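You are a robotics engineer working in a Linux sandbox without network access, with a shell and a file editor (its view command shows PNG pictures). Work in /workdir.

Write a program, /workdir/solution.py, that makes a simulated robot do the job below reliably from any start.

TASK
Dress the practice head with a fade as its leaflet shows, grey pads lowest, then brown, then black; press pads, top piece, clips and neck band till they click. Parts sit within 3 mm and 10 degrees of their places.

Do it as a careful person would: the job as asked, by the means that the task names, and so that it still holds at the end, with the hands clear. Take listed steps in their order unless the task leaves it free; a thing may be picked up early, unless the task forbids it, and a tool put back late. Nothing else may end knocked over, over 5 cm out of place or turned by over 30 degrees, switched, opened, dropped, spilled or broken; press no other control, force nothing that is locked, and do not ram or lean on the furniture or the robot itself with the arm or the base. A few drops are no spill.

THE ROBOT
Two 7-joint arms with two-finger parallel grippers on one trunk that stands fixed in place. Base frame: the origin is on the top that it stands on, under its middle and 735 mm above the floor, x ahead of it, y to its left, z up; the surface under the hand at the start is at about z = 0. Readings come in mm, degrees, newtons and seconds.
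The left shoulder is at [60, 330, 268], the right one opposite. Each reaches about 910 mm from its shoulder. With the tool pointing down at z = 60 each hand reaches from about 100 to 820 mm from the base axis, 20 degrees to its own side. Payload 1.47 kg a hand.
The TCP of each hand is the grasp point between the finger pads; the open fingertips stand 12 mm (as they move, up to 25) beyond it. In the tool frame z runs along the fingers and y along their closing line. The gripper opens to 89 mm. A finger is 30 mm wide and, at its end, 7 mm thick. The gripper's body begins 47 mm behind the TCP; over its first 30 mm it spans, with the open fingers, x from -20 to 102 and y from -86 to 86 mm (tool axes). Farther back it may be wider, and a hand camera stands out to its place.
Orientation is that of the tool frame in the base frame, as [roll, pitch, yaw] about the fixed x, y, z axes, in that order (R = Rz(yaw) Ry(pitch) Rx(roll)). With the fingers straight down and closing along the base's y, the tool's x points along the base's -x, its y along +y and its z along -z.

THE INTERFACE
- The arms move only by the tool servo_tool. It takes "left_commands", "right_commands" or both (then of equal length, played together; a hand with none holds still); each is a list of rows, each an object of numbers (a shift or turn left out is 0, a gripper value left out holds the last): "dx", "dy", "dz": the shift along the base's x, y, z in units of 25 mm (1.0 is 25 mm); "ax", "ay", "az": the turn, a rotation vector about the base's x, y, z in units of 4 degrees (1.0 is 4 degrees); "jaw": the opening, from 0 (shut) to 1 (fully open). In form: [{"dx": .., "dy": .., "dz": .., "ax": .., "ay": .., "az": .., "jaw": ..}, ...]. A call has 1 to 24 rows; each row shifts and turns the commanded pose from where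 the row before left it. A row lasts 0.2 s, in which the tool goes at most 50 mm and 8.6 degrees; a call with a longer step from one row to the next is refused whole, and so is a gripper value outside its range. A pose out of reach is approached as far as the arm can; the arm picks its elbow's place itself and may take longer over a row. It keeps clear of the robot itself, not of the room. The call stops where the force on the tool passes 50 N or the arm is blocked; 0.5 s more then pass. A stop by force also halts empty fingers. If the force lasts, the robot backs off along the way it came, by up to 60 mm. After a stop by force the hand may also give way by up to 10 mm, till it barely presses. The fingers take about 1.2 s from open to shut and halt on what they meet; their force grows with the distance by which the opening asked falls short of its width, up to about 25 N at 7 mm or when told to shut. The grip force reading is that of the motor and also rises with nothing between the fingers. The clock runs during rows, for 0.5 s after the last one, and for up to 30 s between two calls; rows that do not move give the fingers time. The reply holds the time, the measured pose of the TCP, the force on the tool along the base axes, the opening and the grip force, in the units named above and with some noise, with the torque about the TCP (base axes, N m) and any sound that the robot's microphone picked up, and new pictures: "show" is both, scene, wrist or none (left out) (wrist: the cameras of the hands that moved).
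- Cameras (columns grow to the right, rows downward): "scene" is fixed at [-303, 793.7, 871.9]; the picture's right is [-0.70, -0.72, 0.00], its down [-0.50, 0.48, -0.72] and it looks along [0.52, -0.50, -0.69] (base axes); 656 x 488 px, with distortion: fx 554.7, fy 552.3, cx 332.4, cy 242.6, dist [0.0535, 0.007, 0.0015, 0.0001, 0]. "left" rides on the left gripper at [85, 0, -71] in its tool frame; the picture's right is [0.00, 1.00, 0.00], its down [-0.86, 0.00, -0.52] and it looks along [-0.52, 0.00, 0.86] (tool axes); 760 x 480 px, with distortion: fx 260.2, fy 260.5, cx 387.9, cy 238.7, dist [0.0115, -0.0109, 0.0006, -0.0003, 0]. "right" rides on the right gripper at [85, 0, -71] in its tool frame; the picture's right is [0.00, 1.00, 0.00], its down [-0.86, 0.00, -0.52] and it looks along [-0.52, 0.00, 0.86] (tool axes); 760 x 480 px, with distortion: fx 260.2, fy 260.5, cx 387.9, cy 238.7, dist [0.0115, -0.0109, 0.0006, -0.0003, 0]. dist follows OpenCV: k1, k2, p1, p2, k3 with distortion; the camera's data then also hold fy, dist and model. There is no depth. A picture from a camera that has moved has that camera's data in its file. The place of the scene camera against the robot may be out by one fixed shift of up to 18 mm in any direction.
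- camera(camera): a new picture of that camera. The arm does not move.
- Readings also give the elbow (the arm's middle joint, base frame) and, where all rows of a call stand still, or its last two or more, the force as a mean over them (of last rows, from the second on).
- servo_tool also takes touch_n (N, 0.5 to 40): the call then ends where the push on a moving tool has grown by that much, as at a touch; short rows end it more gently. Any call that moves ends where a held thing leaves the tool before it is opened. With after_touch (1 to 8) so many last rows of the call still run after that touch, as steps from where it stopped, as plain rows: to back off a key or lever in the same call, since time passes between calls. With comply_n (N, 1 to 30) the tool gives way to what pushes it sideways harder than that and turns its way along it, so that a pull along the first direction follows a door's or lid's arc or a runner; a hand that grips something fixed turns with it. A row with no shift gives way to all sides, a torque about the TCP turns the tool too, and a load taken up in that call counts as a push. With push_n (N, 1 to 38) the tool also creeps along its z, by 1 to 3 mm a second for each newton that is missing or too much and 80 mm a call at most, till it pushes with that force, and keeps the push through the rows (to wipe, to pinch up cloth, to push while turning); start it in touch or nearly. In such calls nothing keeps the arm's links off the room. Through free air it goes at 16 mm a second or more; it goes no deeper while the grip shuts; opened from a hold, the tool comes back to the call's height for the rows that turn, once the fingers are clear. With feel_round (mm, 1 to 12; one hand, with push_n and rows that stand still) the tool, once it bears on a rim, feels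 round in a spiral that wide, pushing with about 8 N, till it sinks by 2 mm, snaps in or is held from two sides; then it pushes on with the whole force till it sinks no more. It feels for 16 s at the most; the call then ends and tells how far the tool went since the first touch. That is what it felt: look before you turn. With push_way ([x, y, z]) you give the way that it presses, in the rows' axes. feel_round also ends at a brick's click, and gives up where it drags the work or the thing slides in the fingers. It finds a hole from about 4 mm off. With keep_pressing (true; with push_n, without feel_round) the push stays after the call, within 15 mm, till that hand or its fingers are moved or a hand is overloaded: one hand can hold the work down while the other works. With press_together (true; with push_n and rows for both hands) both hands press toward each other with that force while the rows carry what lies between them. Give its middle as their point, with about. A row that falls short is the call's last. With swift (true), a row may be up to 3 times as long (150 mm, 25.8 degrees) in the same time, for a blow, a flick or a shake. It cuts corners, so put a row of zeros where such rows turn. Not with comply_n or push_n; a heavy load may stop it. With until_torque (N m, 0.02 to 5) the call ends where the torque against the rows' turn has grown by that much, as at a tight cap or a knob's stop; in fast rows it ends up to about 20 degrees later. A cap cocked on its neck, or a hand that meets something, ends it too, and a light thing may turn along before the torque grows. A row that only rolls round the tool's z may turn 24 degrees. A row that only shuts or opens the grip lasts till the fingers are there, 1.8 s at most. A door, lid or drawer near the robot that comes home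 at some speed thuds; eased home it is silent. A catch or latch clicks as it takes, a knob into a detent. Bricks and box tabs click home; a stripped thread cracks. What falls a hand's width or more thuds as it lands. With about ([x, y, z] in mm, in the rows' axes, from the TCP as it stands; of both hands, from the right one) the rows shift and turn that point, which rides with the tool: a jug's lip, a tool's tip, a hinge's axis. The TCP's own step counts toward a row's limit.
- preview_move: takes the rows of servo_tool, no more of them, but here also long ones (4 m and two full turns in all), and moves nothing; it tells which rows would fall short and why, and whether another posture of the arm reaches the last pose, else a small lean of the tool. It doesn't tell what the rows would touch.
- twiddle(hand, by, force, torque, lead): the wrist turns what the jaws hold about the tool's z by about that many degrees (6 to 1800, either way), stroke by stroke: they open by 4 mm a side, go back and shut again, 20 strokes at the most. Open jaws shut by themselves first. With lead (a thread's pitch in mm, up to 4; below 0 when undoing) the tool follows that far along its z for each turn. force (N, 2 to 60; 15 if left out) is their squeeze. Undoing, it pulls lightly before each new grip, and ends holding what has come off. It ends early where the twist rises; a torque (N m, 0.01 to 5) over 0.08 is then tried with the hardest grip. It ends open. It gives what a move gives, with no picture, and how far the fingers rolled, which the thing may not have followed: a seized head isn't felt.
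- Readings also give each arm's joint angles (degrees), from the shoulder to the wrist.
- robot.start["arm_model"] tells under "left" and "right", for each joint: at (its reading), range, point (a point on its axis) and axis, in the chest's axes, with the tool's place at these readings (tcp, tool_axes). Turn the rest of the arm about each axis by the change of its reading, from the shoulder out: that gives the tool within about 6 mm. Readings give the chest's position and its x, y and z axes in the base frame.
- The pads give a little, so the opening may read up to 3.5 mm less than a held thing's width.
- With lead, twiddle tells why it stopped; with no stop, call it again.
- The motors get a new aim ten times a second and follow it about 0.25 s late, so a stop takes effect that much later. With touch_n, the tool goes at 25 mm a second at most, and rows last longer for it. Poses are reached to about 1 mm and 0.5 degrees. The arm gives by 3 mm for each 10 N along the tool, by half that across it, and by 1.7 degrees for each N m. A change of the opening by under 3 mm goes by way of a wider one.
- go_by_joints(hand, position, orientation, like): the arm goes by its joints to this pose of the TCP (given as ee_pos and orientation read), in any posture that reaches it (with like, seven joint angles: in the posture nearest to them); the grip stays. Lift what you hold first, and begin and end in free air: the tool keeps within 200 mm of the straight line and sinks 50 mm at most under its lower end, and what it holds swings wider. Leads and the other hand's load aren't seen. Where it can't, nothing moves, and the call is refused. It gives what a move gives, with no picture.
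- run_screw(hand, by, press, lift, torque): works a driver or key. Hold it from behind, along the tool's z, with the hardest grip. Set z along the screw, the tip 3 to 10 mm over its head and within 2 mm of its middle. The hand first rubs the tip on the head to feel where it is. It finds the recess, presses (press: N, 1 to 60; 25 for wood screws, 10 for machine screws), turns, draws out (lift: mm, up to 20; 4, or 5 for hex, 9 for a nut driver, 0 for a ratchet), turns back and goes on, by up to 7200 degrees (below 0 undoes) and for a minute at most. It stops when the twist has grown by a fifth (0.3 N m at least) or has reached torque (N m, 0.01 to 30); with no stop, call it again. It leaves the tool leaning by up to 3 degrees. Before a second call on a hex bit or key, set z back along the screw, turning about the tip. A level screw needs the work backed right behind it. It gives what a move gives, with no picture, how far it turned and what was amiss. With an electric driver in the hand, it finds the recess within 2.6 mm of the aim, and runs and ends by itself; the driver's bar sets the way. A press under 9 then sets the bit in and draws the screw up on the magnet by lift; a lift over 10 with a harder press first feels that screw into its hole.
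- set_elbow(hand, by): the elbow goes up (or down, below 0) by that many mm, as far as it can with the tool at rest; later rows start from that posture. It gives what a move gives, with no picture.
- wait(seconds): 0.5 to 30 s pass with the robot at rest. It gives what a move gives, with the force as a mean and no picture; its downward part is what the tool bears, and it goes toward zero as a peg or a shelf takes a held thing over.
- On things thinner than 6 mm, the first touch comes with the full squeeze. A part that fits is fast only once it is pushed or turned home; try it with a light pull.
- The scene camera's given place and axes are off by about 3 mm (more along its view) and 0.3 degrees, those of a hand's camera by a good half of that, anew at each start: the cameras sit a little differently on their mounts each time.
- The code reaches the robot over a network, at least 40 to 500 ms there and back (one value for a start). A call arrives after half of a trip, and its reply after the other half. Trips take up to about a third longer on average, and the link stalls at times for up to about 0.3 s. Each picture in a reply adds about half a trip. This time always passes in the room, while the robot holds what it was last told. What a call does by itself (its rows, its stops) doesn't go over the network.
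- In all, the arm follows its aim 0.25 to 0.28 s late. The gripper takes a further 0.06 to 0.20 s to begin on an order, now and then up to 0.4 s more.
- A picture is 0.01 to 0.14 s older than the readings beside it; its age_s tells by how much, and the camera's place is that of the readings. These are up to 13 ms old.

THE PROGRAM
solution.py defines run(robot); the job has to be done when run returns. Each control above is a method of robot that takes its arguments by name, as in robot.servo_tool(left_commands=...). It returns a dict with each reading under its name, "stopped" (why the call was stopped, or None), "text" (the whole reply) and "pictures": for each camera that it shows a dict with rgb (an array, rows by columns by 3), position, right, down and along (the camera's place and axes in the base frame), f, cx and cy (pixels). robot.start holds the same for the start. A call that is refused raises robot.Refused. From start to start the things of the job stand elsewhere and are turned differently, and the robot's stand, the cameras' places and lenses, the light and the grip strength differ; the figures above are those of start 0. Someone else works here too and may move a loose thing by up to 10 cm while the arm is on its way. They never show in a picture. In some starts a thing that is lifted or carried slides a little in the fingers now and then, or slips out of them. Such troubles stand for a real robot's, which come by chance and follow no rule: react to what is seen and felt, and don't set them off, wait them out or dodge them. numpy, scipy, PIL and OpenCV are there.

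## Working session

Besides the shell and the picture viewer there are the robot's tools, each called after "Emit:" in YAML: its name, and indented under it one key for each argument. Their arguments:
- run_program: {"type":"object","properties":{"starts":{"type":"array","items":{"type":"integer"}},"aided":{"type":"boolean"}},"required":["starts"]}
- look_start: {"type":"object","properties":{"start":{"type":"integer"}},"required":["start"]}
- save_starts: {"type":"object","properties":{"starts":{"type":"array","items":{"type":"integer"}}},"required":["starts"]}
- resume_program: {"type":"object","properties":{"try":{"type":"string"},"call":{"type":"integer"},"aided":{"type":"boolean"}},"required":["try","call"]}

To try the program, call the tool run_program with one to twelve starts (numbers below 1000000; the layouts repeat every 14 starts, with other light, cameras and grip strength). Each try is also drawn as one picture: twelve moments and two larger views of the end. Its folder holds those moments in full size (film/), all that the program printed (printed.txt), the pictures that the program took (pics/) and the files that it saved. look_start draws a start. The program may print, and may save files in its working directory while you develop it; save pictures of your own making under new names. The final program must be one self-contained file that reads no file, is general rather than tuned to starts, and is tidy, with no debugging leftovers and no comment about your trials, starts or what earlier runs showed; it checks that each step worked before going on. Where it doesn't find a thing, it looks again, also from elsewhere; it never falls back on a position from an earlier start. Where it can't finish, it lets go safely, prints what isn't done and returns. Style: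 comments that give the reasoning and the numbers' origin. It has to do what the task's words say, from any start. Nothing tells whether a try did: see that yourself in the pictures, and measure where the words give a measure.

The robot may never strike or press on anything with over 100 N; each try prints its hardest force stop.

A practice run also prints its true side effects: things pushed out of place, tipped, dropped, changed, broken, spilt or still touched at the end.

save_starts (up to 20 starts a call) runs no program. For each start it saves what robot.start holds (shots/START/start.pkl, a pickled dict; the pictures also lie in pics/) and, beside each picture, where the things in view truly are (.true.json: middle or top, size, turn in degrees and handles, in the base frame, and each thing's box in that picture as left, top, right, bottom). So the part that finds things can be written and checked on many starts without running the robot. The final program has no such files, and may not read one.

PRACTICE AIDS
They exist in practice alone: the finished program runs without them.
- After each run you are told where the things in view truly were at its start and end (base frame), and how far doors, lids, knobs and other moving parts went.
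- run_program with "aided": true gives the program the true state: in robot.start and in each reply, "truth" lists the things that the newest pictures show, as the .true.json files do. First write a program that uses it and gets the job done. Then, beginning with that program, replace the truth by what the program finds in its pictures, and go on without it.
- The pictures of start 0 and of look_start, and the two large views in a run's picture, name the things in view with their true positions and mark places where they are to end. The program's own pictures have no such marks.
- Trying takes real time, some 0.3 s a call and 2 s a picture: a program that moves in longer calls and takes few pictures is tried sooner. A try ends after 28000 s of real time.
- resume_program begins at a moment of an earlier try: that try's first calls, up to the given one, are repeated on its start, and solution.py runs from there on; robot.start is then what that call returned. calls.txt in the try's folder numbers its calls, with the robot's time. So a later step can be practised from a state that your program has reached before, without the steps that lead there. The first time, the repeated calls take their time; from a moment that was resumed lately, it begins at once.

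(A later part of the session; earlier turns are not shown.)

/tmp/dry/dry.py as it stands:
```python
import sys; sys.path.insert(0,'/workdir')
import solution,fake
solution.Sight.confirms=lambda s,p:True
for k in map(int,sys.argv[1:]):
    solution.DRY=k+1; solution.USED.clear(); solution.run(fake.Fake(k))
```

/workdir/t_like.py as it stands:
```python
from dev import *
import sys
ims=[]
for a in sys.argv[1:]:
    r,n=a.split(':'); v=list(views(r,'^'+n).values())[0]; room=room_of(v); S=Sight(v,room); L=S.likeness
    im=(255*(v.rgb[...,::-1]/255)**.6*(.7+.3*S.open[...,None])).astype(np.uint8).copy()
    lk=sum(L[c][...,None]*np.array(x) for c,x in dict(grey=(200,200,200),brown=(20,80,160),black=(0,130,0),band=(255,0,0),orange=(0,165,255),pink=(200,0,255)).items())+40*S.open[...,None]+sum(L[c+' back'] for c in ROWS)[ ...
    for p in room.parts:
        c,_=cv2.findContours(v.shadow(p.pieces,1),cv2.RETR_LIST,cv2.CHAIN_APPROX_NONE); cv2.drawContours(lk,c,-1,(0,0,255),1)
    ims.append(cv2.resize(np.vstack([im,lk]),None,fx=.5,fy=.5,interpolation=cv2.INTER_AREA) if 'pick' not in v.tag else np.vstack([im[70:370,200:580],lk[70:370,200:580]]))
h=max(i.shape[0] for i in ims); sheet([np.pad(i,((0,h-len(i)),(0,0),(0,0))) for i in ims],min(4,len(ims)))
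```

```bash
cd /workdir && ls runs | tail -8; d=runs/026_start25; grep -n "" $d/trace.txt | sed -n 1,140p | cut -c1-260
```

```text
025_start21
025_start23
025_start25
025_start27
026_start23
026_start25
026_start27
026_start28
1:right 4 [ 325.7 -105.     0.7    0.    -0.    -0.1] [ 0.3 -0.6 -0.7  0.   0.1 -0.1] 0.85
2:left 4 [ 326.1 -103.9    0.3    0.    -0.    -0.2] [-0.6 -0.2  1.   0.   0.1  0.1] 0.88
3:head [ 326.1 -103.9    0.3    0.    -0.    -0.2] leaflet [ 462.1 -389.9    0.     0.     0.    -0.2] parts 14
4:grey left direct w 43 lean 0 cost 0 merit -66 [249.6 338.6   7.6] t 41.4 call 21
5:  seen grey [250.  337.1   7.6] 146 ov 0.84 fit 0.87 lead 0.25 moved 2 0 ERR [ 0.6 -1.1] -0 025_measure
6:grey left direct w 43 lean 0 cost 0 merit -58 [250.  337.1   7.6] t 69.6 call 25
7:  haul (-33, -20, 17)
8:    REFUSED 34 go_by_joints it found no way there; nothing moved [  18.  -53.   57.  153. -148.  -10.  -35.] [208. -12. 218.]
9:    # 36 go_by_joints heard: thud | stopped (left hand): the held thing left the tool; the commanded pose is now the measured one
10:  lost at [217.8  -2.9 213.8] 0.0 t 96.3
11:Setback: the grey pad slipped out of the fingers.
12:grey right direct w 43 lean -12 cost 7 merit -44 [212.1   7.5   7.6] t 112.5 call 44
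13:  seen grey [219.7  13.9   7.6] -24 ov 0.73 fit 0.57 lead 0.11 moved 11 81 ERR [ 6.1 -0.3] -98 047_measure
14:grey right direct w 43 lean -12 cost 7 merit -45 [219.7  13.9   7.6] t 118.7 call 47
15:  confirm [0.56, 0.12, 0.31, 0.94] 051_pick_up
16:Setback: the grey pad is no longer where it was.
17:grey right direct w 43 lean -12 cost 7 merit -53 [219.7  13.9   7.6] t 131.4 call 53
18:  seen grey [211.6  22.1   7.6] -119 ov 0.76 fit 0.47 lead 0.02 moved 9 95 ERR [-4.2 -5.8] 167 056_measure
19:Setback: the grey pad didn't show clearly where it was expected.
20:grey right direct w 43 lean -12 cost 7 merit -49 [211.6  22.1   7.6] t 139.1 call 56
21:  seen grey [216.   20.9   7.6] 74 ov 0.78 fit 0.65 lead 0.10 moved 1 167 ERR [ 5.3 -1.2] 0 059_measure
22:grey right direct w 43 lean -12 cost 7 merit -28 [216.   20.9   7.6] t 146.2 call 59
23:  confirm [0.58, 0.09, 0.2, 0.36] 064_pick_up
24:  gap 48.0 43
25:  short 7.105427357601002e-15 gap 48.0
26:Setback: the fingers didn't get hold of the grey pad.
27:grey right direct w 43 lean 24 cost 14 merit -40 [216.   20.9   7.6] t 168.0 call 68
28:  SHOVE grey [216.   20.9   7.6]
29:grey right direct w 43 lean 24 cost 14 merit -40 [216.   20.9   7.6] t 189.9 call 78
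30:  seen grey [212.5  12.5   7.6] 173 ov 0.74 fit 0.60 lead 0.11 moved 11 99 ERR [-1.1  4.8] 99 086_measure
31:grey right direct w 43 lean 24 cost 14 merit -52 [212.5  12.5   7.6] t 208.4 call 86
32:  confirm [0.64, 0.1, 0.39, 2.74] 092_pick_up
33:Setback: the grey pad is no longer where it was.
34:grey right direct w 43 lean 24 cost 14 merit -60 [212.5  12.5   7.6] t 224.0 call 94
35:  seen grey [217.3   9.5   7.6] -111 ov 0.76 fit 0.44 lead 0.02 moved 7 75 ERR [6.  7.4] 175 097_measure
36:Setback: the grey pad didn't show clearly where it was expected.
37:grey right direct w 43 lean -24 cost 14 merit -53 [217.3   9.5   7.6] t 231.2 call 97
38:  seen grey [212.7  13.6   7.6] 173 ov 0.73 fit 0.56 lead 0.07 moved 7 76 ERR [-1.3  3.6] 99 102_measure
39:grey right direct w 43 lean 24 cost 14 merit -51 [212.7  13.6   7.6] t 243.7 call 102
40:  confirm [0.64, 0.1, 0.36, 2.87] 106_pick_up
41:  short 23.883431834918163 gap 57.1
42:Setback: the fingers didn't get hold of the grey pad.
43:grey right direct w 43 lean -36 cost 22 merit -84 [98.5 -2.1  7.6] t 260.2 call 109
44:  seen grey [98.3 -2.1  7.6] -118 ov 0.89 fit 0.73 lead 0.29 moved 0 0 ERR [ 0.4 -0.8] -0 112_measure
45:grey right direct w 43 lean -12 cost 7 merit -34 [217.5  15.1   7.6] t 266.2 call 112
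46:  SHOVE grey [217.5  15.1   7.6]
47:grey right direct w 43 lean -12 cost 7 merit -34 [217.5  15.1   7.6] t 295.2 call 122
48:  seen grey [224.7  15.1   7.6] 75 ov 0.77 fit 0.61 lead 0.12 moved 7 8 ERR [ -2.8 -12.5] 2 132_measure
49:grey right direct w 43 lean -24 cost 14 merit -36 [224.7  15.1   7.6] t 318.1 call 132
50:  confirm [0.54, 0.12, 0.38, 4.97] 137_pick_up
51:Setback: the grey pad is no longer where it was.
52:grey right direct w 43 lean -24 cost 14 merit -44 [224.7  15.1   7.6] t 333.1 call 139
53:  seen grey [212.6  16.5   7.6] 173 ov 0.73 fit 0.57 lead 0.08 moved 11 99 ERR [0.9 4. ] 100 142_measure
54:grey right direct w 43 lean -36 cost 22 merit -76 [98.3 -2.1  7.6] t 340.3 call 142
55:  haul (-39, -34, 8)
56:    push 7.0 -0.3N fast 0 [-3.5 -0.6] [-0.3 -0.4]
57:    push 5.3 -0.0N fast 0 [-2.5 -0.7] [-0.7 -0.6]
58:    push 3.8 1.1N fast 0 [-1.5  0. ] [-2.5 -2.5]
59:    push 2.5 -1.7N fast 1 [-1.2 -0.5] [ 0.3 -2.5]
60:    release p=[-0.3 -0.4 -0.5] F=[ 1.  -1.5 -1.7] gap=42.8
61:grey right direct w 43 lean 24 cost 14 merit -96 [212.6  16.5   7.6] t 381.6 call 162
62:  confirm [0.65, 0.09, 0.37, 1.79] 168_pick_up
63:Setback: the grey pad is no longer where it was.
64:grey right direct w 43 lean 0 cost 0 merit -100 [ 201.3 -472.8    7.6] t 396.5 call 170
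65:  seen grey [ 201.9 -471.3    7.6] -70 ov 0.90 fit 0.76 lead 0.16 moved 2 0 ERR [0.5 0.5] -1 175_measure
66:grey right direct w 43 lean 12 cost 7 merit -65 [ 201.9 -471.3    7.6] t 406.5 call 175
67:  haul (-46, -28, 18)
68:    REFUSED 186 go_by_joints it found no way there; nothing moved [  57.  -31.   45.  153.  142.  -50. -152.] [ 194. -106.  248.]
69:    push 3.0 -2.4N fast 2 [ 0.6 -0.2] [-1.3  0.1]
70:    release p=[ 0.  -0.2 -0. ] F=[ 0.7  0.  -2.3] gap=42.9
71:grey right RELAY w 58 lean -12 cost 7 merit -19 [212.6  16.5   7.6] t 451.1 call 196
72:  seen grey [215.6  27.5   7.6] -27 ov 0.74 fit 0.48 lead 0.06 moved 15 160 ERR [-1.5  5.8] -100 200_measure
73:grey right direct w 43 lean -36 cost 22 merit -110 [215.6  27.5   7.6] t 460.0 call 200
74:  confirm [0.33, 0.21, 0.36, 7.78] 205_pick_up
75:Setback: the grey pad is no longer where it was.
76:grey right direct w 43 lean -36 cost 22 merit -118 [215.6  27.5   7.6] t 473.3 call 207
77:  seen grey [218.4  29.1   7.6] -104 ov 0.75 fit 0.51 lead 0.03 moved 4 77 ERR [-8.9  1.8] -177 210_measure
78:Setback: the grey pad didn't show clearly where it was expected.
79:grey right direct w 43 lean -36 cost 22 merit -101 [218.4  29.1   7.6] t 480.2 call 210
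80:  seen grey [209.4  15.9   7.6] -8 ov 0.74 fit 0.57 lead 0.00 moved 15 95 ERR [-3.8 -6.4] -81 213_measure
81:Setback: the grey pad didn't show clearly where it was expected.
82:grey right RELAY w 58 lean -12 cost 7 merit -21 [209.4  15.9   7.6] t 486.4 call 213
83:  SHOVE grey [209.4  15.9   7.6]
84:grey right RELAY w 58 lean -12 cost 7 merit -21 [209.4  15.9   7.6] t 510.1 call 223
85:  seen grey [229.   15.8   7.6] 73 ov 0.78 fit 0.54 lead 0.05 moved 18 82 ERR [ -3.5 -14.2] 3 232_measure
86:grey right RELAY w 43 lean -24 cost 14 merit -18 [229.   15.8   7.6] t 530.1 call 232
87:  confirm [0.51, 0.14, 0.31, 2.16] 237_pick_up
88:Setback: the grey pad is no longer where it was.
89:grey right RELAY w 43 lean -24 cost 14 merit -26 [229.   15.8   7.6] t 543.2 call 239
90:  seen grey [211.6  15.7   7.6] 169 ov 0.74 fit 0.55 lead 0.14 moved 16 95 ERR [3.9 7.6] 99 243_measure
91:grey right RELAY w 58 lean -12 cost 7 merit -12 [211.6  15.7   7.6] t 549.5 call 243
92:  confirm [0.62, 0.07, 0.34, 2.48] 247_pick_up
93:  gap 48.1 58
94:  short 3.014577520672848e-14 gap 48.1
95:Setback: the fingers didn't get hold of the grey pad.
96:grey right RELAY w 58 lean -12 cost 7 merit -20 [211.6  15.7   7.6] t 567.2 call 251
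97:  seen grey [219.6  11.6   7.6] 71 ov 0.74 fit 0.64 lead 0.15 moved 7 97 ERR [-9.4 -8.7] 0 254_measure
98:grey right RELAY w 43 lean -24 cost 14 merit -19 [219.6  11.6   7.6] t 571.2 call 254
99:  confirm [0.54, 0.09, 0.2, 1.02] 258_pick_up
100:  short 26.50127021182783 gap 56.6
101:Setback: the fingers didn't get hold of the grey pad.
102:grey right RELAY w 43 lean -36 cost 22 merit -31 [219.6  11.6   7.6] t 584.7 call 261
103:  SHOVE grey [219.6  11.6   7.6]
104:grey right RELAY w 43 lean -36 cost 22 merit -31 [219.6  11.6   7.6] t 612.9 call 272
105:Setback: the grey pad didn't show clearly where it was expected.
106:POSTURE [ 82.5 -72.2 -40.  159.4 -30.6 101.3  29.8] [ 87.1 -75.6 -42.3 158.6 -32.4 104.3  34. ]
107:Setback: no grey pad is to be seen.
108:POSTURE [ 109.1   35.8 -132.1  136.3    8.5   83.9  125.7] [ 115.8   32.1 -137.1  136.4    4.9   83.5  130. ]
109:grey/over right RELAY w 43 lean 0 cost 0 merit -16 [  17.4 -640.     7.9] t 907.7 call 409
110:Setback: the grey pad didn't show clearly where it was expected.
111:POSTURE [-127.8  -61.9   35.3  155.3   34.1   75.3  -24.5] [-132.7  -64.8   37.9  154.7   37.7   78.3  -28. ]
112:Setback: no grey pad is to be seen.
113:Stopping: dev.
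114:Not put on: grey pad, brown pad, brown pad, brown pad, black pad, black pad, black pad, top piece, orange clip, pink clip, neck band.
```

```bash
cd /workdir && cat t_at.py; cat tr2.sh; cat src/drop.py; cat dry.py
```

```text
"""t_at.py run x y z regex: crops round a place"""
from dev import *
import sys
run=sys.argv[1]; p=np.array(list(map(float,sys.argv[2:5]))); V=views(run,sys.argv[5]); ims=[]
for v in V.values():
    u=v.project(p)
    if not(20<u[0]<740 and 20<u[1]<460) or norm(v.place-p)>420: continue
    T=[(NAMES[t['name']],t['centre'],t.get('tilt')) for t in v.P['truth'] if t['name'] in NAMES and norm(np.array(t['centre'])-p)<70]
    r=v.focal[0]*65/carry(inverse(v.pose),p)[2]; im=crop(v,np.array([u-r,u+r]),sz=240,text=v.tag,margin=0); ims.append(im); print(v.tag,T)
    if len(ims)>=12: break
sheet(ims,6)
for d in "$@"; do echo "== $d"; grep -v "^    push\|release\|felt a touch\|_[a-z]* stops so far: [0-9]*$\|^   home\|REFUSED\|POSTURE\|lost at\|slipped out\|heard: thud$\|^left\|^right\|^head\|touch.*row's line" runs/$d/trace.txt | sed 's/ t [0-9.]* call / #/; s/  */ /g; s/Setback: /!/; s/ (array.*//; s/ cost [0-9]*//' | cut -c1-130 | awk '{if ($0 ~ /^ seen/) {prev=""; print} else {if (prev!="") print prev; prev=$0}} END{print prev}'; done

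RNG=np.random.default_rng(); DROPS=collections.Counter()
_go=Hand.go
def go(self,goal,halvings=3):
    if self.hold and halvings==3 and not self.other.hold and DROPS[len(self.robot.job.done)]<1 and RNG.random()<PDROP[self.hold.kind.name]:
        DROPS[len(self.robot.job.done)]+=1
        _go(self,self.joints+(goal-self.joints)*RNG.uniform(.1,.8),2)
        print('The test drops the',self.hold.kind.title,'at',self.pose[:3,3].round(),'tilt %.0f'%np.degrees(np.arccos((self.pose@self.hold.pose)[2,2])))
        self.grip(self.gap+12); self.grip(0); self.check_hold()
    return _go(self,goal,halvings)
Hand.go=go
PDROP=dict(grey=.15,brown=.15,black=.2,top=.9,orange=.9,pink=.9,band=.9)
"""kinematic dry run: python dry.py slipprob shuffle k..."""
import sys,os,pickle,time,numpy as np
sys.path.insert(0,'/workdir'); os.makedirs('/tmp/dry/%d'%os.getpid(),exist_ok=True); os.chdir('/tmp/dry/%d'%os.getpid())
import dev_solution as S, fake, dev
from dev_solution import shift,turn,carry,inverse,norm,Part,KINDS,OVERTURNED,apart
H=pickle.load(open('/workdir/heads.pkl','rb')); LF=pickle.load(open('/workdir/leaflets.pkl','rb'))
class W: pass
def free(p):
    r=S.Room(); r.head,r.leaflet=W.head,W.leaf; c=p.pieces.reshape(-1,3)[::5]
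    return r.fixed_distance(c).min()>3 and r.inside(c).min()>10 and all(q.distance(c).min()>3 for q in W.parts) and (norm(abs(c[:,:2])-[60,330],axis=1)>75).all()
class F(fake.Fake):
    def camera(s,camera):
        T=s.arm[camera].frames(s.q[camera])[0,7]@S.MOUNT; P=dict(s.start['pictures'][camera]); P.update(position=T[:3,3],right=T[:3,0],down=T[:3,1],along=T[:3,2]); W.pics+=1
        return {'pictures':{camera:P}}
    def servo_tool(s,**kw):
        try: r=super().servo_tool(**kw); r['text']=''
        except AssertionError: r=s.reply('out of reach'); W.log.append('OUT OF REACH')
        return r
    def go_by_joints(s,hand,**kw):
        q0=s.q[hand]; r=super().go_by_joints(hand,**kw); h=W.job.hands[hand=='right']
        if h.hold: P=h.arm.frames(S.leg(q0,s.q[hand]))[:,7,:3,3]; W.car.append((norm(np.diff(P,axis=0),axis=1).sum(),norm(np.diff(P,axis=0),axis=1)@P[1:,2]**2/2e6,P[:,2].max()))
        if h.hold and W.rng.random()<W.slip:
            K=[k for k in [*KINDS.values(),*OVERTURNED] if k.name==h.hold.kind.name]; k=K[W.rng.integers(len(K))]; a=W.rng.random(); at=a*h.pose[:3,3]+(1-a)*np.array(kw['position'])
            for i in range(999):
                p=Part(k,k.lying_at(at+W.rng.normal(0,30+3*i,3),W.rng.uniform(0,360)))
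                if free(p) and norm(p.place[:2]-W.head[:2,3])>100: break
            W.parts.append(p); r['text']=r['stopped']='the held thing left the tool'; s.gap[hand]=0; W.log.append('drop %s %s'%(S.kname(k),carry(inverse(W.head),p.place)[:2].round()))
        return r
class Sight:
    def __init__(s,view,room): s.view=view; s.open=S.table_in(view,room)
    def vis(s,p):
        m=s.view.shadow(p.pieces)>0; u=s.view.project(p.place); return m.sum()>60 and (m&s.open).sum()>.75*m.sum() and 15<u[0]<745 and 15<u[1]<465
    def shows(s,p): return not s.vis(p) or any(norm(q.place-p.place)<15 for q in W.parts)
    def confirms(s,p,w): W.parts=[q for q in W.parts if norm(q.place-p.place)>1]; return True
    def parts(s):
        out=[]
        for q in W.parts:
            if s.vis(q): p=Part(q.kind,q.pose,1.2-norm(q.place-s.view.place)/2000); p.overlap=p.fit=p.lead=.8; out.append(p)
        return out
S.Sight=Sight; S.spot_head=lambda v:W.head if len(v)>2 or W.k%14 not in(1,9) else None; S.spot_leaflet=lambda v,h:W.leaf; S.measure_head=lambda v,h:(h,np.eye(4),.9)
S.Hold.update=lambda s,v:None; S.dev_error=lambda *a:''; S.st=lambda *a:0
def keep(s,hand,view,reply): view.tag=''; W.job=s.job; return view
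S.Recorder.keep=keep
_c=S.Hand.close_on
def close_on(s,g): W.robot.width=g.width; return _c(s,g)
S.Hand.close_on=close_on
_p=S.put_down
def put_down(h,p,j): _p(h,p,j); W.parts.append(Part(p.kind,p.pose)); W.relay+=1
S.put_down=put_down
def push_to(h,goal,n,l):
    h.move((goal,3))
    if not h.hold or h.hold.kind.name not in('brown','black'): h.room.listen({'text':'heard: snap'})
    return 6
S.push_to=push_to
S._print=lambda *a,file=None: print(*a,file=file) if file else W.log.append(' '.join(map(str,a)))
for k in map(int,sys.argv[3:]):
    W.k=k; W.rng=np.random.default_rng(k); W.slip=float(sys.argv[1]); W.head=shift(*H[k%14][0][:2,3]); W.leaf=LF[k%14]; W.log=[]; W.car=[]; W.pics=W.relay=0
    T=[dev.truth_part(t) for t in H[k%14][1] if t['name'] in dev.NAMES]; W.parts=[Part(KINDS[p.kind.name],p.pose) for p in T]
    if int(sys.argv[2]): W.parts=[]
    for kind in sorted([s.kind for s in S.STEPS],key=lambda k:k.name!='top'):
        while sum(p.kind is kind for p in W.parts)<sum(s.kind is kind for s in S.STEPS):
            j=W.rng.integers(14); c=[t['centre'] for t in H[j][1] if dev.NAMES.get(t['name'])==kind.name]
            if not c: continue
            at=c[W.rng.integers(len(c))]+(W.head[:3,3]-H[j][0][:3,3])+W.rng.normal(0,30,3); p=Part(kind,kind.lying_at(at,W.rng.uniform(0,360)))
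            if free(p) and all(norm(q.place-p.place)>68 for q in W.parts) and norm(at[:2]-W.head[:2,3])>108 and at[0]>20: W.parts.append(p)
    W.robot=F(k%14); t=time.time(); open('trace.txt','w'); S.run(W.robot); os.system('cp trace.txt /tmp/dry/t%d.txt'%k)
    pickle.dump((W.head,W.leaf,[(S.kname(p.kind),p.pose) for p in W.parts]),open('/tmp/dry/w%d.pkl'%k,'wb'))
    L=[x for i,x in enumerate(W.log) if x not in W.log[:i] and 'slipped' not in x and not x.startswith('Not put')]
    print(k,'cpu %.0f calls %d pics %d relays %d'%(time.time()-t,W.robot.n,W.pics,W.relay),'legs %d len %.0f peril %.0f maxz %.0f'%(len(W.car),*np.sum(W.car,0)[:2],np.max(W.car,0)[2]),' | '.join(L)[-700:],flush=True)
```

```bash
cd /workdir && d=runs/026_start25; sed -n 66,82p $d/calls.txt | cut -c1-600; ls $d | head -80; python t_at.py 26.25 216 18 20 '0[4-9]|1[0-4]'
```

```text
66 166.0 s servo_tool
67 168.0 s servo_tool
68 170.6 s servo_tool
69 172.9 s go_by_joints
70 175.3 s go_by_joints
71 178.3 s go_by_joints
72 180.0 s go_by_joints
73 181.9 s go_by_joints
74 184.2 s go_by_joints
75 185.7 s servo_tool
76 188.1 s servo_tool
77 189.9 s servo_tool
78 194.5 s go_by_joints
79 197.0 s go_by_joints
80 198.9 s go_by_joints
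81 202.0 s go_by_joints
82 204.0 s go_by_joints
000_left.png
000_right.png
004_calibrate.png
006_calibrate.png
008_calibrate.png
010_calibrate.png
015_calibrate.png
017_calibrate.png
019_calibrate.png
021_calibrate.png
025_measure.png
029_pick_up.png
032_pick_up.png
044_scan.png
047_measure.png
051_pick_up.png
056_measure.png
059_measure.png
064_pick_up.png
086_measure.png
092_pick_up.png
097_measure.png
102_measure.png
106_pick_up.png
112_measure.png
132_measure.png
137_pick_up.png
142_measure.png
146_pick_up.png
149_pick_up.png
152_carry_to.png
155_set_on.png
168_pick_up.png
175_measure.png
179_pick_up.png
182_pick_up.png
189_carry_to.png
192_set_on.png
200_measure.png
205_pick_up.png
210_measure.png
213_measure.png
232_measure.png
237_pick_up.png
243_measure.png
247_pick_up.png
254_measure.png
258_pick_up.png
280_measure.png
288_scan.png
291_scan.png
294_scan.png
301_scan.png
307_scan.png
313_scan.png
317_scan.png
321_scan.png
328_scan.png
331_scan.png
334_scan.png
340_scan.png
343_scan.png
347_scan.png
351_scan.png
355_scan.png
359_scan.png
365_scan.png
369_scan.png
374_scan.png
382_scan.png
386_scan.png
392_scan.png
397_scan.png
400_scan.png
409_scan.png
416_measure.png
419_scan.png
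424_scan.png
428_scan.png
433_scan.png
010_calibrate [('black', [218.0, 10.0, 11.0], 2)]
044_scan [('grey', [214.0, 16.0, 27.0], 3), ('black', [218.0, 9.0, 11.0], 2)]
047_measure [('grey', [214.0, 16.0, 27.0], 3), ('black', [218.0, 9.0, 11.0], 2)]
051_pick_up [('grey', [214.0, 16.0, 27.0], 3), ('black', [218.0, 9.0, 11.0], 2)]
056_measure [('grey', [214.0, 16.0, 27.0], 3), ('black', [218.0, 9.0, 11.0], 2)]
059_measure [('grey', [214.0, 16.0, 27.0], 3), ('black', [218.0, 9.0, 11.0], 2)]
064_pick_up [('grey', [214.0, 16.0, 27.0], 3), ('black', [218.0, 9.0, 11.0], 2)]
086_measure [('grey', [212.0, 18.0, 26.0], 4), ('black', [213.0, 13.0, 11.0], 2)]
092_pick_up [('grey', [212.0, 18.0, 26.0], 4), ('black', [213.0, 13.0, 11.0], 2)]
097_measure [('grey', [212.0, 18.0, 26.0], 4), ('black', [213.0, 13.0, 11.0], 2)]
102_measure [('grey', [212.0, 18.0, 26.0], 4), ('black', [213.0, 13.0, 11.0], 2)]
106_pick_up [('grey', [212.0, 18.0, 26.0], 4), ('black', [213.0, 13.0, 11.0], 2)]
```

```bash
cd /workdir && for d in runs/*; do if [ -f $d/trace.txt ] && ! grep -q "The test" $d/trace.txt; then r=$(tail -2 $d/trace.txt | grep -c "is dressed"); echo "$d ok=$r $(grep -A1 'lost at' $d/trace.txt | grep -v '^--' | tr '\n' ' ' | sed 's/Setback: the//g; s/slipped out of the fingers//g; s/  */ /g' | cut -c1-220)"; fi; done
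```

```text
runs/010_start0 ok=0 
runs/011_start0 ok=1 
runs/011_start1 ok=0 
runs/011_start2 ok=0 
runs/011_start3 ok=0 
runs/012_start4 ok=0 
runs/012_start6 ok=0 
runs/013_start0 ok=0 
runs/014_start0 ok=0 
runs/014_start2 ok=0 
runs/015_start1 ok=0 
runs/015_start11 ok=1 
runs/015_start3 ok=1 
runs/016_start15 ok=1 
runs/016_start4 ok=0 
runs/016_start5 ok=1 
runs/016_start6 ok=1  lost at [499.1 423.8 229.1] 0.0 t 95.0 grey pad . lost at [548.6 25.4 125.8] 0.1 t 417.7 brown pad . 
runs/016_start7 ok=1  lost at [ 380.8 -355.2 168.3] 0.0 t 840.1 neck band . 
runs/016_start8 ok=0 
runs/017_start2 ok=0 
runs/018_start10 ok=1 
runs/018_start12 ok=0 
runs/018_start13 ok=1 
runs/018_start4 ok=1 
runs/018_start8 ok=1 
runs/018_start9 ok=1 
runs/019_start2 ok=0 
runs/020_start10 ok=1 
runs/020_start12 ok=1 
runs/023_start16 ok=0  lost at [ 449.6 -272.7 188.9] 0.3 t 88.2 neck band . lost at [499.1 190.8 227.3] 0.2 t 354.0 top piece . lost at [ 200.7 -174.1 156.1] 0.0 t 591.8 black pad . lost at [533.6 292.1 245.2] 0.1 t 620.8 black pad . lost at 
runs/023_start22 ok=0  lost at [564. 208.3 252.9] 0.0 t 125.6 neck band . lost at [473.9 168.3 185.1] 0.0 t 373.4 top piece . lost at [ 224.8 -564. 139.3] 0.0 t 632.4 top piece . lost at [ 293.1 -578.5 139. ] 0.0 t 680.9 top piece . lost at [
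runs/024_start16 ok=0  lost at [ 465.7 -230.2 243. ] 0.0 t 89.6 neck band . lost at [493.8 248.1 157.8] 0.1 t 892.1 top piece . lost at [462.8 208. 184.9] 0.3 t 931.5 top piece . lost at [506.7 196.5 173.4] 0.0 t 968.9 top piece . lost at [ 4
runs/024_start18 ok=0  lost at [ 369.4 -293.1 180.4] 0.2 t 87.9 neck band . lost at [ 332.6 -262.8 336.7] 0.0 t 126.0 neck band . lost at [453.2 311.9 143.3] 0.0 t 397.1 neck band . lost at [159.4 121.9 151.9] 0.0 t 517.4 neck band . lost at 
runs/024_start20 ok=0  lost at [229. -62.8 172.4] 0.2 t 104.0 neck band . lost at [201.7 173.2 173.9] 0.3 t 394.1 neck band . lost at [435.8 437.3 175.9] 0.3 t 537.0 neck band . lost at [191.6 167.5 178.3] 0.0 t 655.5 neck band . lost at [478
runs/025_start21 ok=1 
runs/025_start23 ok=0  lost at [430. 160.3 541.9] 0.0 t 852.9 neck band . 
runs/025_start25 ok=0  lost at [443.6 -8.2 341. ] 0.0 t 562.7 black pad . 
runs/025_start27 ok=0 
runs/026_start23 ok=1  lost at [265.8 203. 78.9] 0.1 t 633.8 black pad . lost at [139.6 -82.2 169.3] 0.0 t 876.2 neck band . 
runs/026_start25 ok=0  lost at [217.8 -2.9 213.8] 0.0 t 96.3 grey pad . 
runs/026_start27 ok=1 
runs/026_start28 ok=1 
```

```bash
cd /workdir && for d in runs/*; do if [ -f $d/trace.txt ] && grep -q "The test" $d/trace.txt; then r=$(tail -2 $d/trace.txt | grep -c "is dressed"); echo "$d ok=$r drops=$(grep -c 'The test' $d/trace.txt) $(grep 'The test' $d/trace.txt | tail -1) $(grep 'Stopping' $d/trace.txt)"; fi; done; cat src/drop2.py; python t_like.py 26.25:280 26.25:288
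```

```text
runs/021_start0 ok=0 drops=2 The test drops the grey pad at [ 452. -210.  131.] tilt 2 Stopping: dev.
runs/021_start3 ok=0 drops=4 The test drops the black pad at [443.  21. 322.] tilt 8 Stopping: dev.
runs/021_start6 ok=0 drops=4 The test drops the brown pad at [473.  93. 359.] tilt 18 Stopping: dev.
runs/022_start14 ok=0 drops=2 The test drops the grey pad at [363.   2. 238.] tilt 27 Stopping: dev.
runs/022_start17 ok=0 drops=4 The test drops the orange clip at [ 433. -251.  176.] tilt 5 Stopping: dev.
runs/022_start19 ok=0 drops=4 The test drops the top piece at [538. -17. 189.] tilt 4 Stopping: dev.

RNG=np.random.default_rng(); COUNT=collections.Counter()
class Next(Exception): pass
def mount(self,hand,step):
    COUNT[step]+=1; self.setbacks=0; self.snags=[]; self.dare(False)
    if COUNT[step]>PLAN[step.kind.name]:
        self.set_aside(hand); raise Next
    stops=hand.route(head_station(hand,step.seat,hand.hold.pose,hand.gap).joints)
    hand.go(hand.joints+(stops[0]-hand.joints)*RNG.uniform(0,.4))
    print('  drop',hand.hold.kind.title,'at',hand.pose[:3,3].round(),'tilt %.0f'%np.degrees(np.arccos((hand.pose@hand.hold.pose)[2,2])))
    hand.grip(hand.gap+12); hand.grip(0); hand.check_hold()
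def dress(self):
    for name in PLAN:
        step=[s for s in STEPS if s.kind.name==name][0]; self.setbacks=0
        for _ in range(60):
            try: self.advance(step)
            except Next: print('The',name,'ok'); break
            except Trouble as trouble:
                print(("  " if 'slipped' in str(trouble) else "")+f"Setback: {trouble}."); self.setbacks+=1
                if isinstance(trouble,OutOfReach): self.dare(True)
                if self.setbacks>9: print('The',name,'FAILED'); break
Job.mount=mount; Job.dress=dress
PLAN=dict(band=4,top=3,grey=3,orange=2)
```

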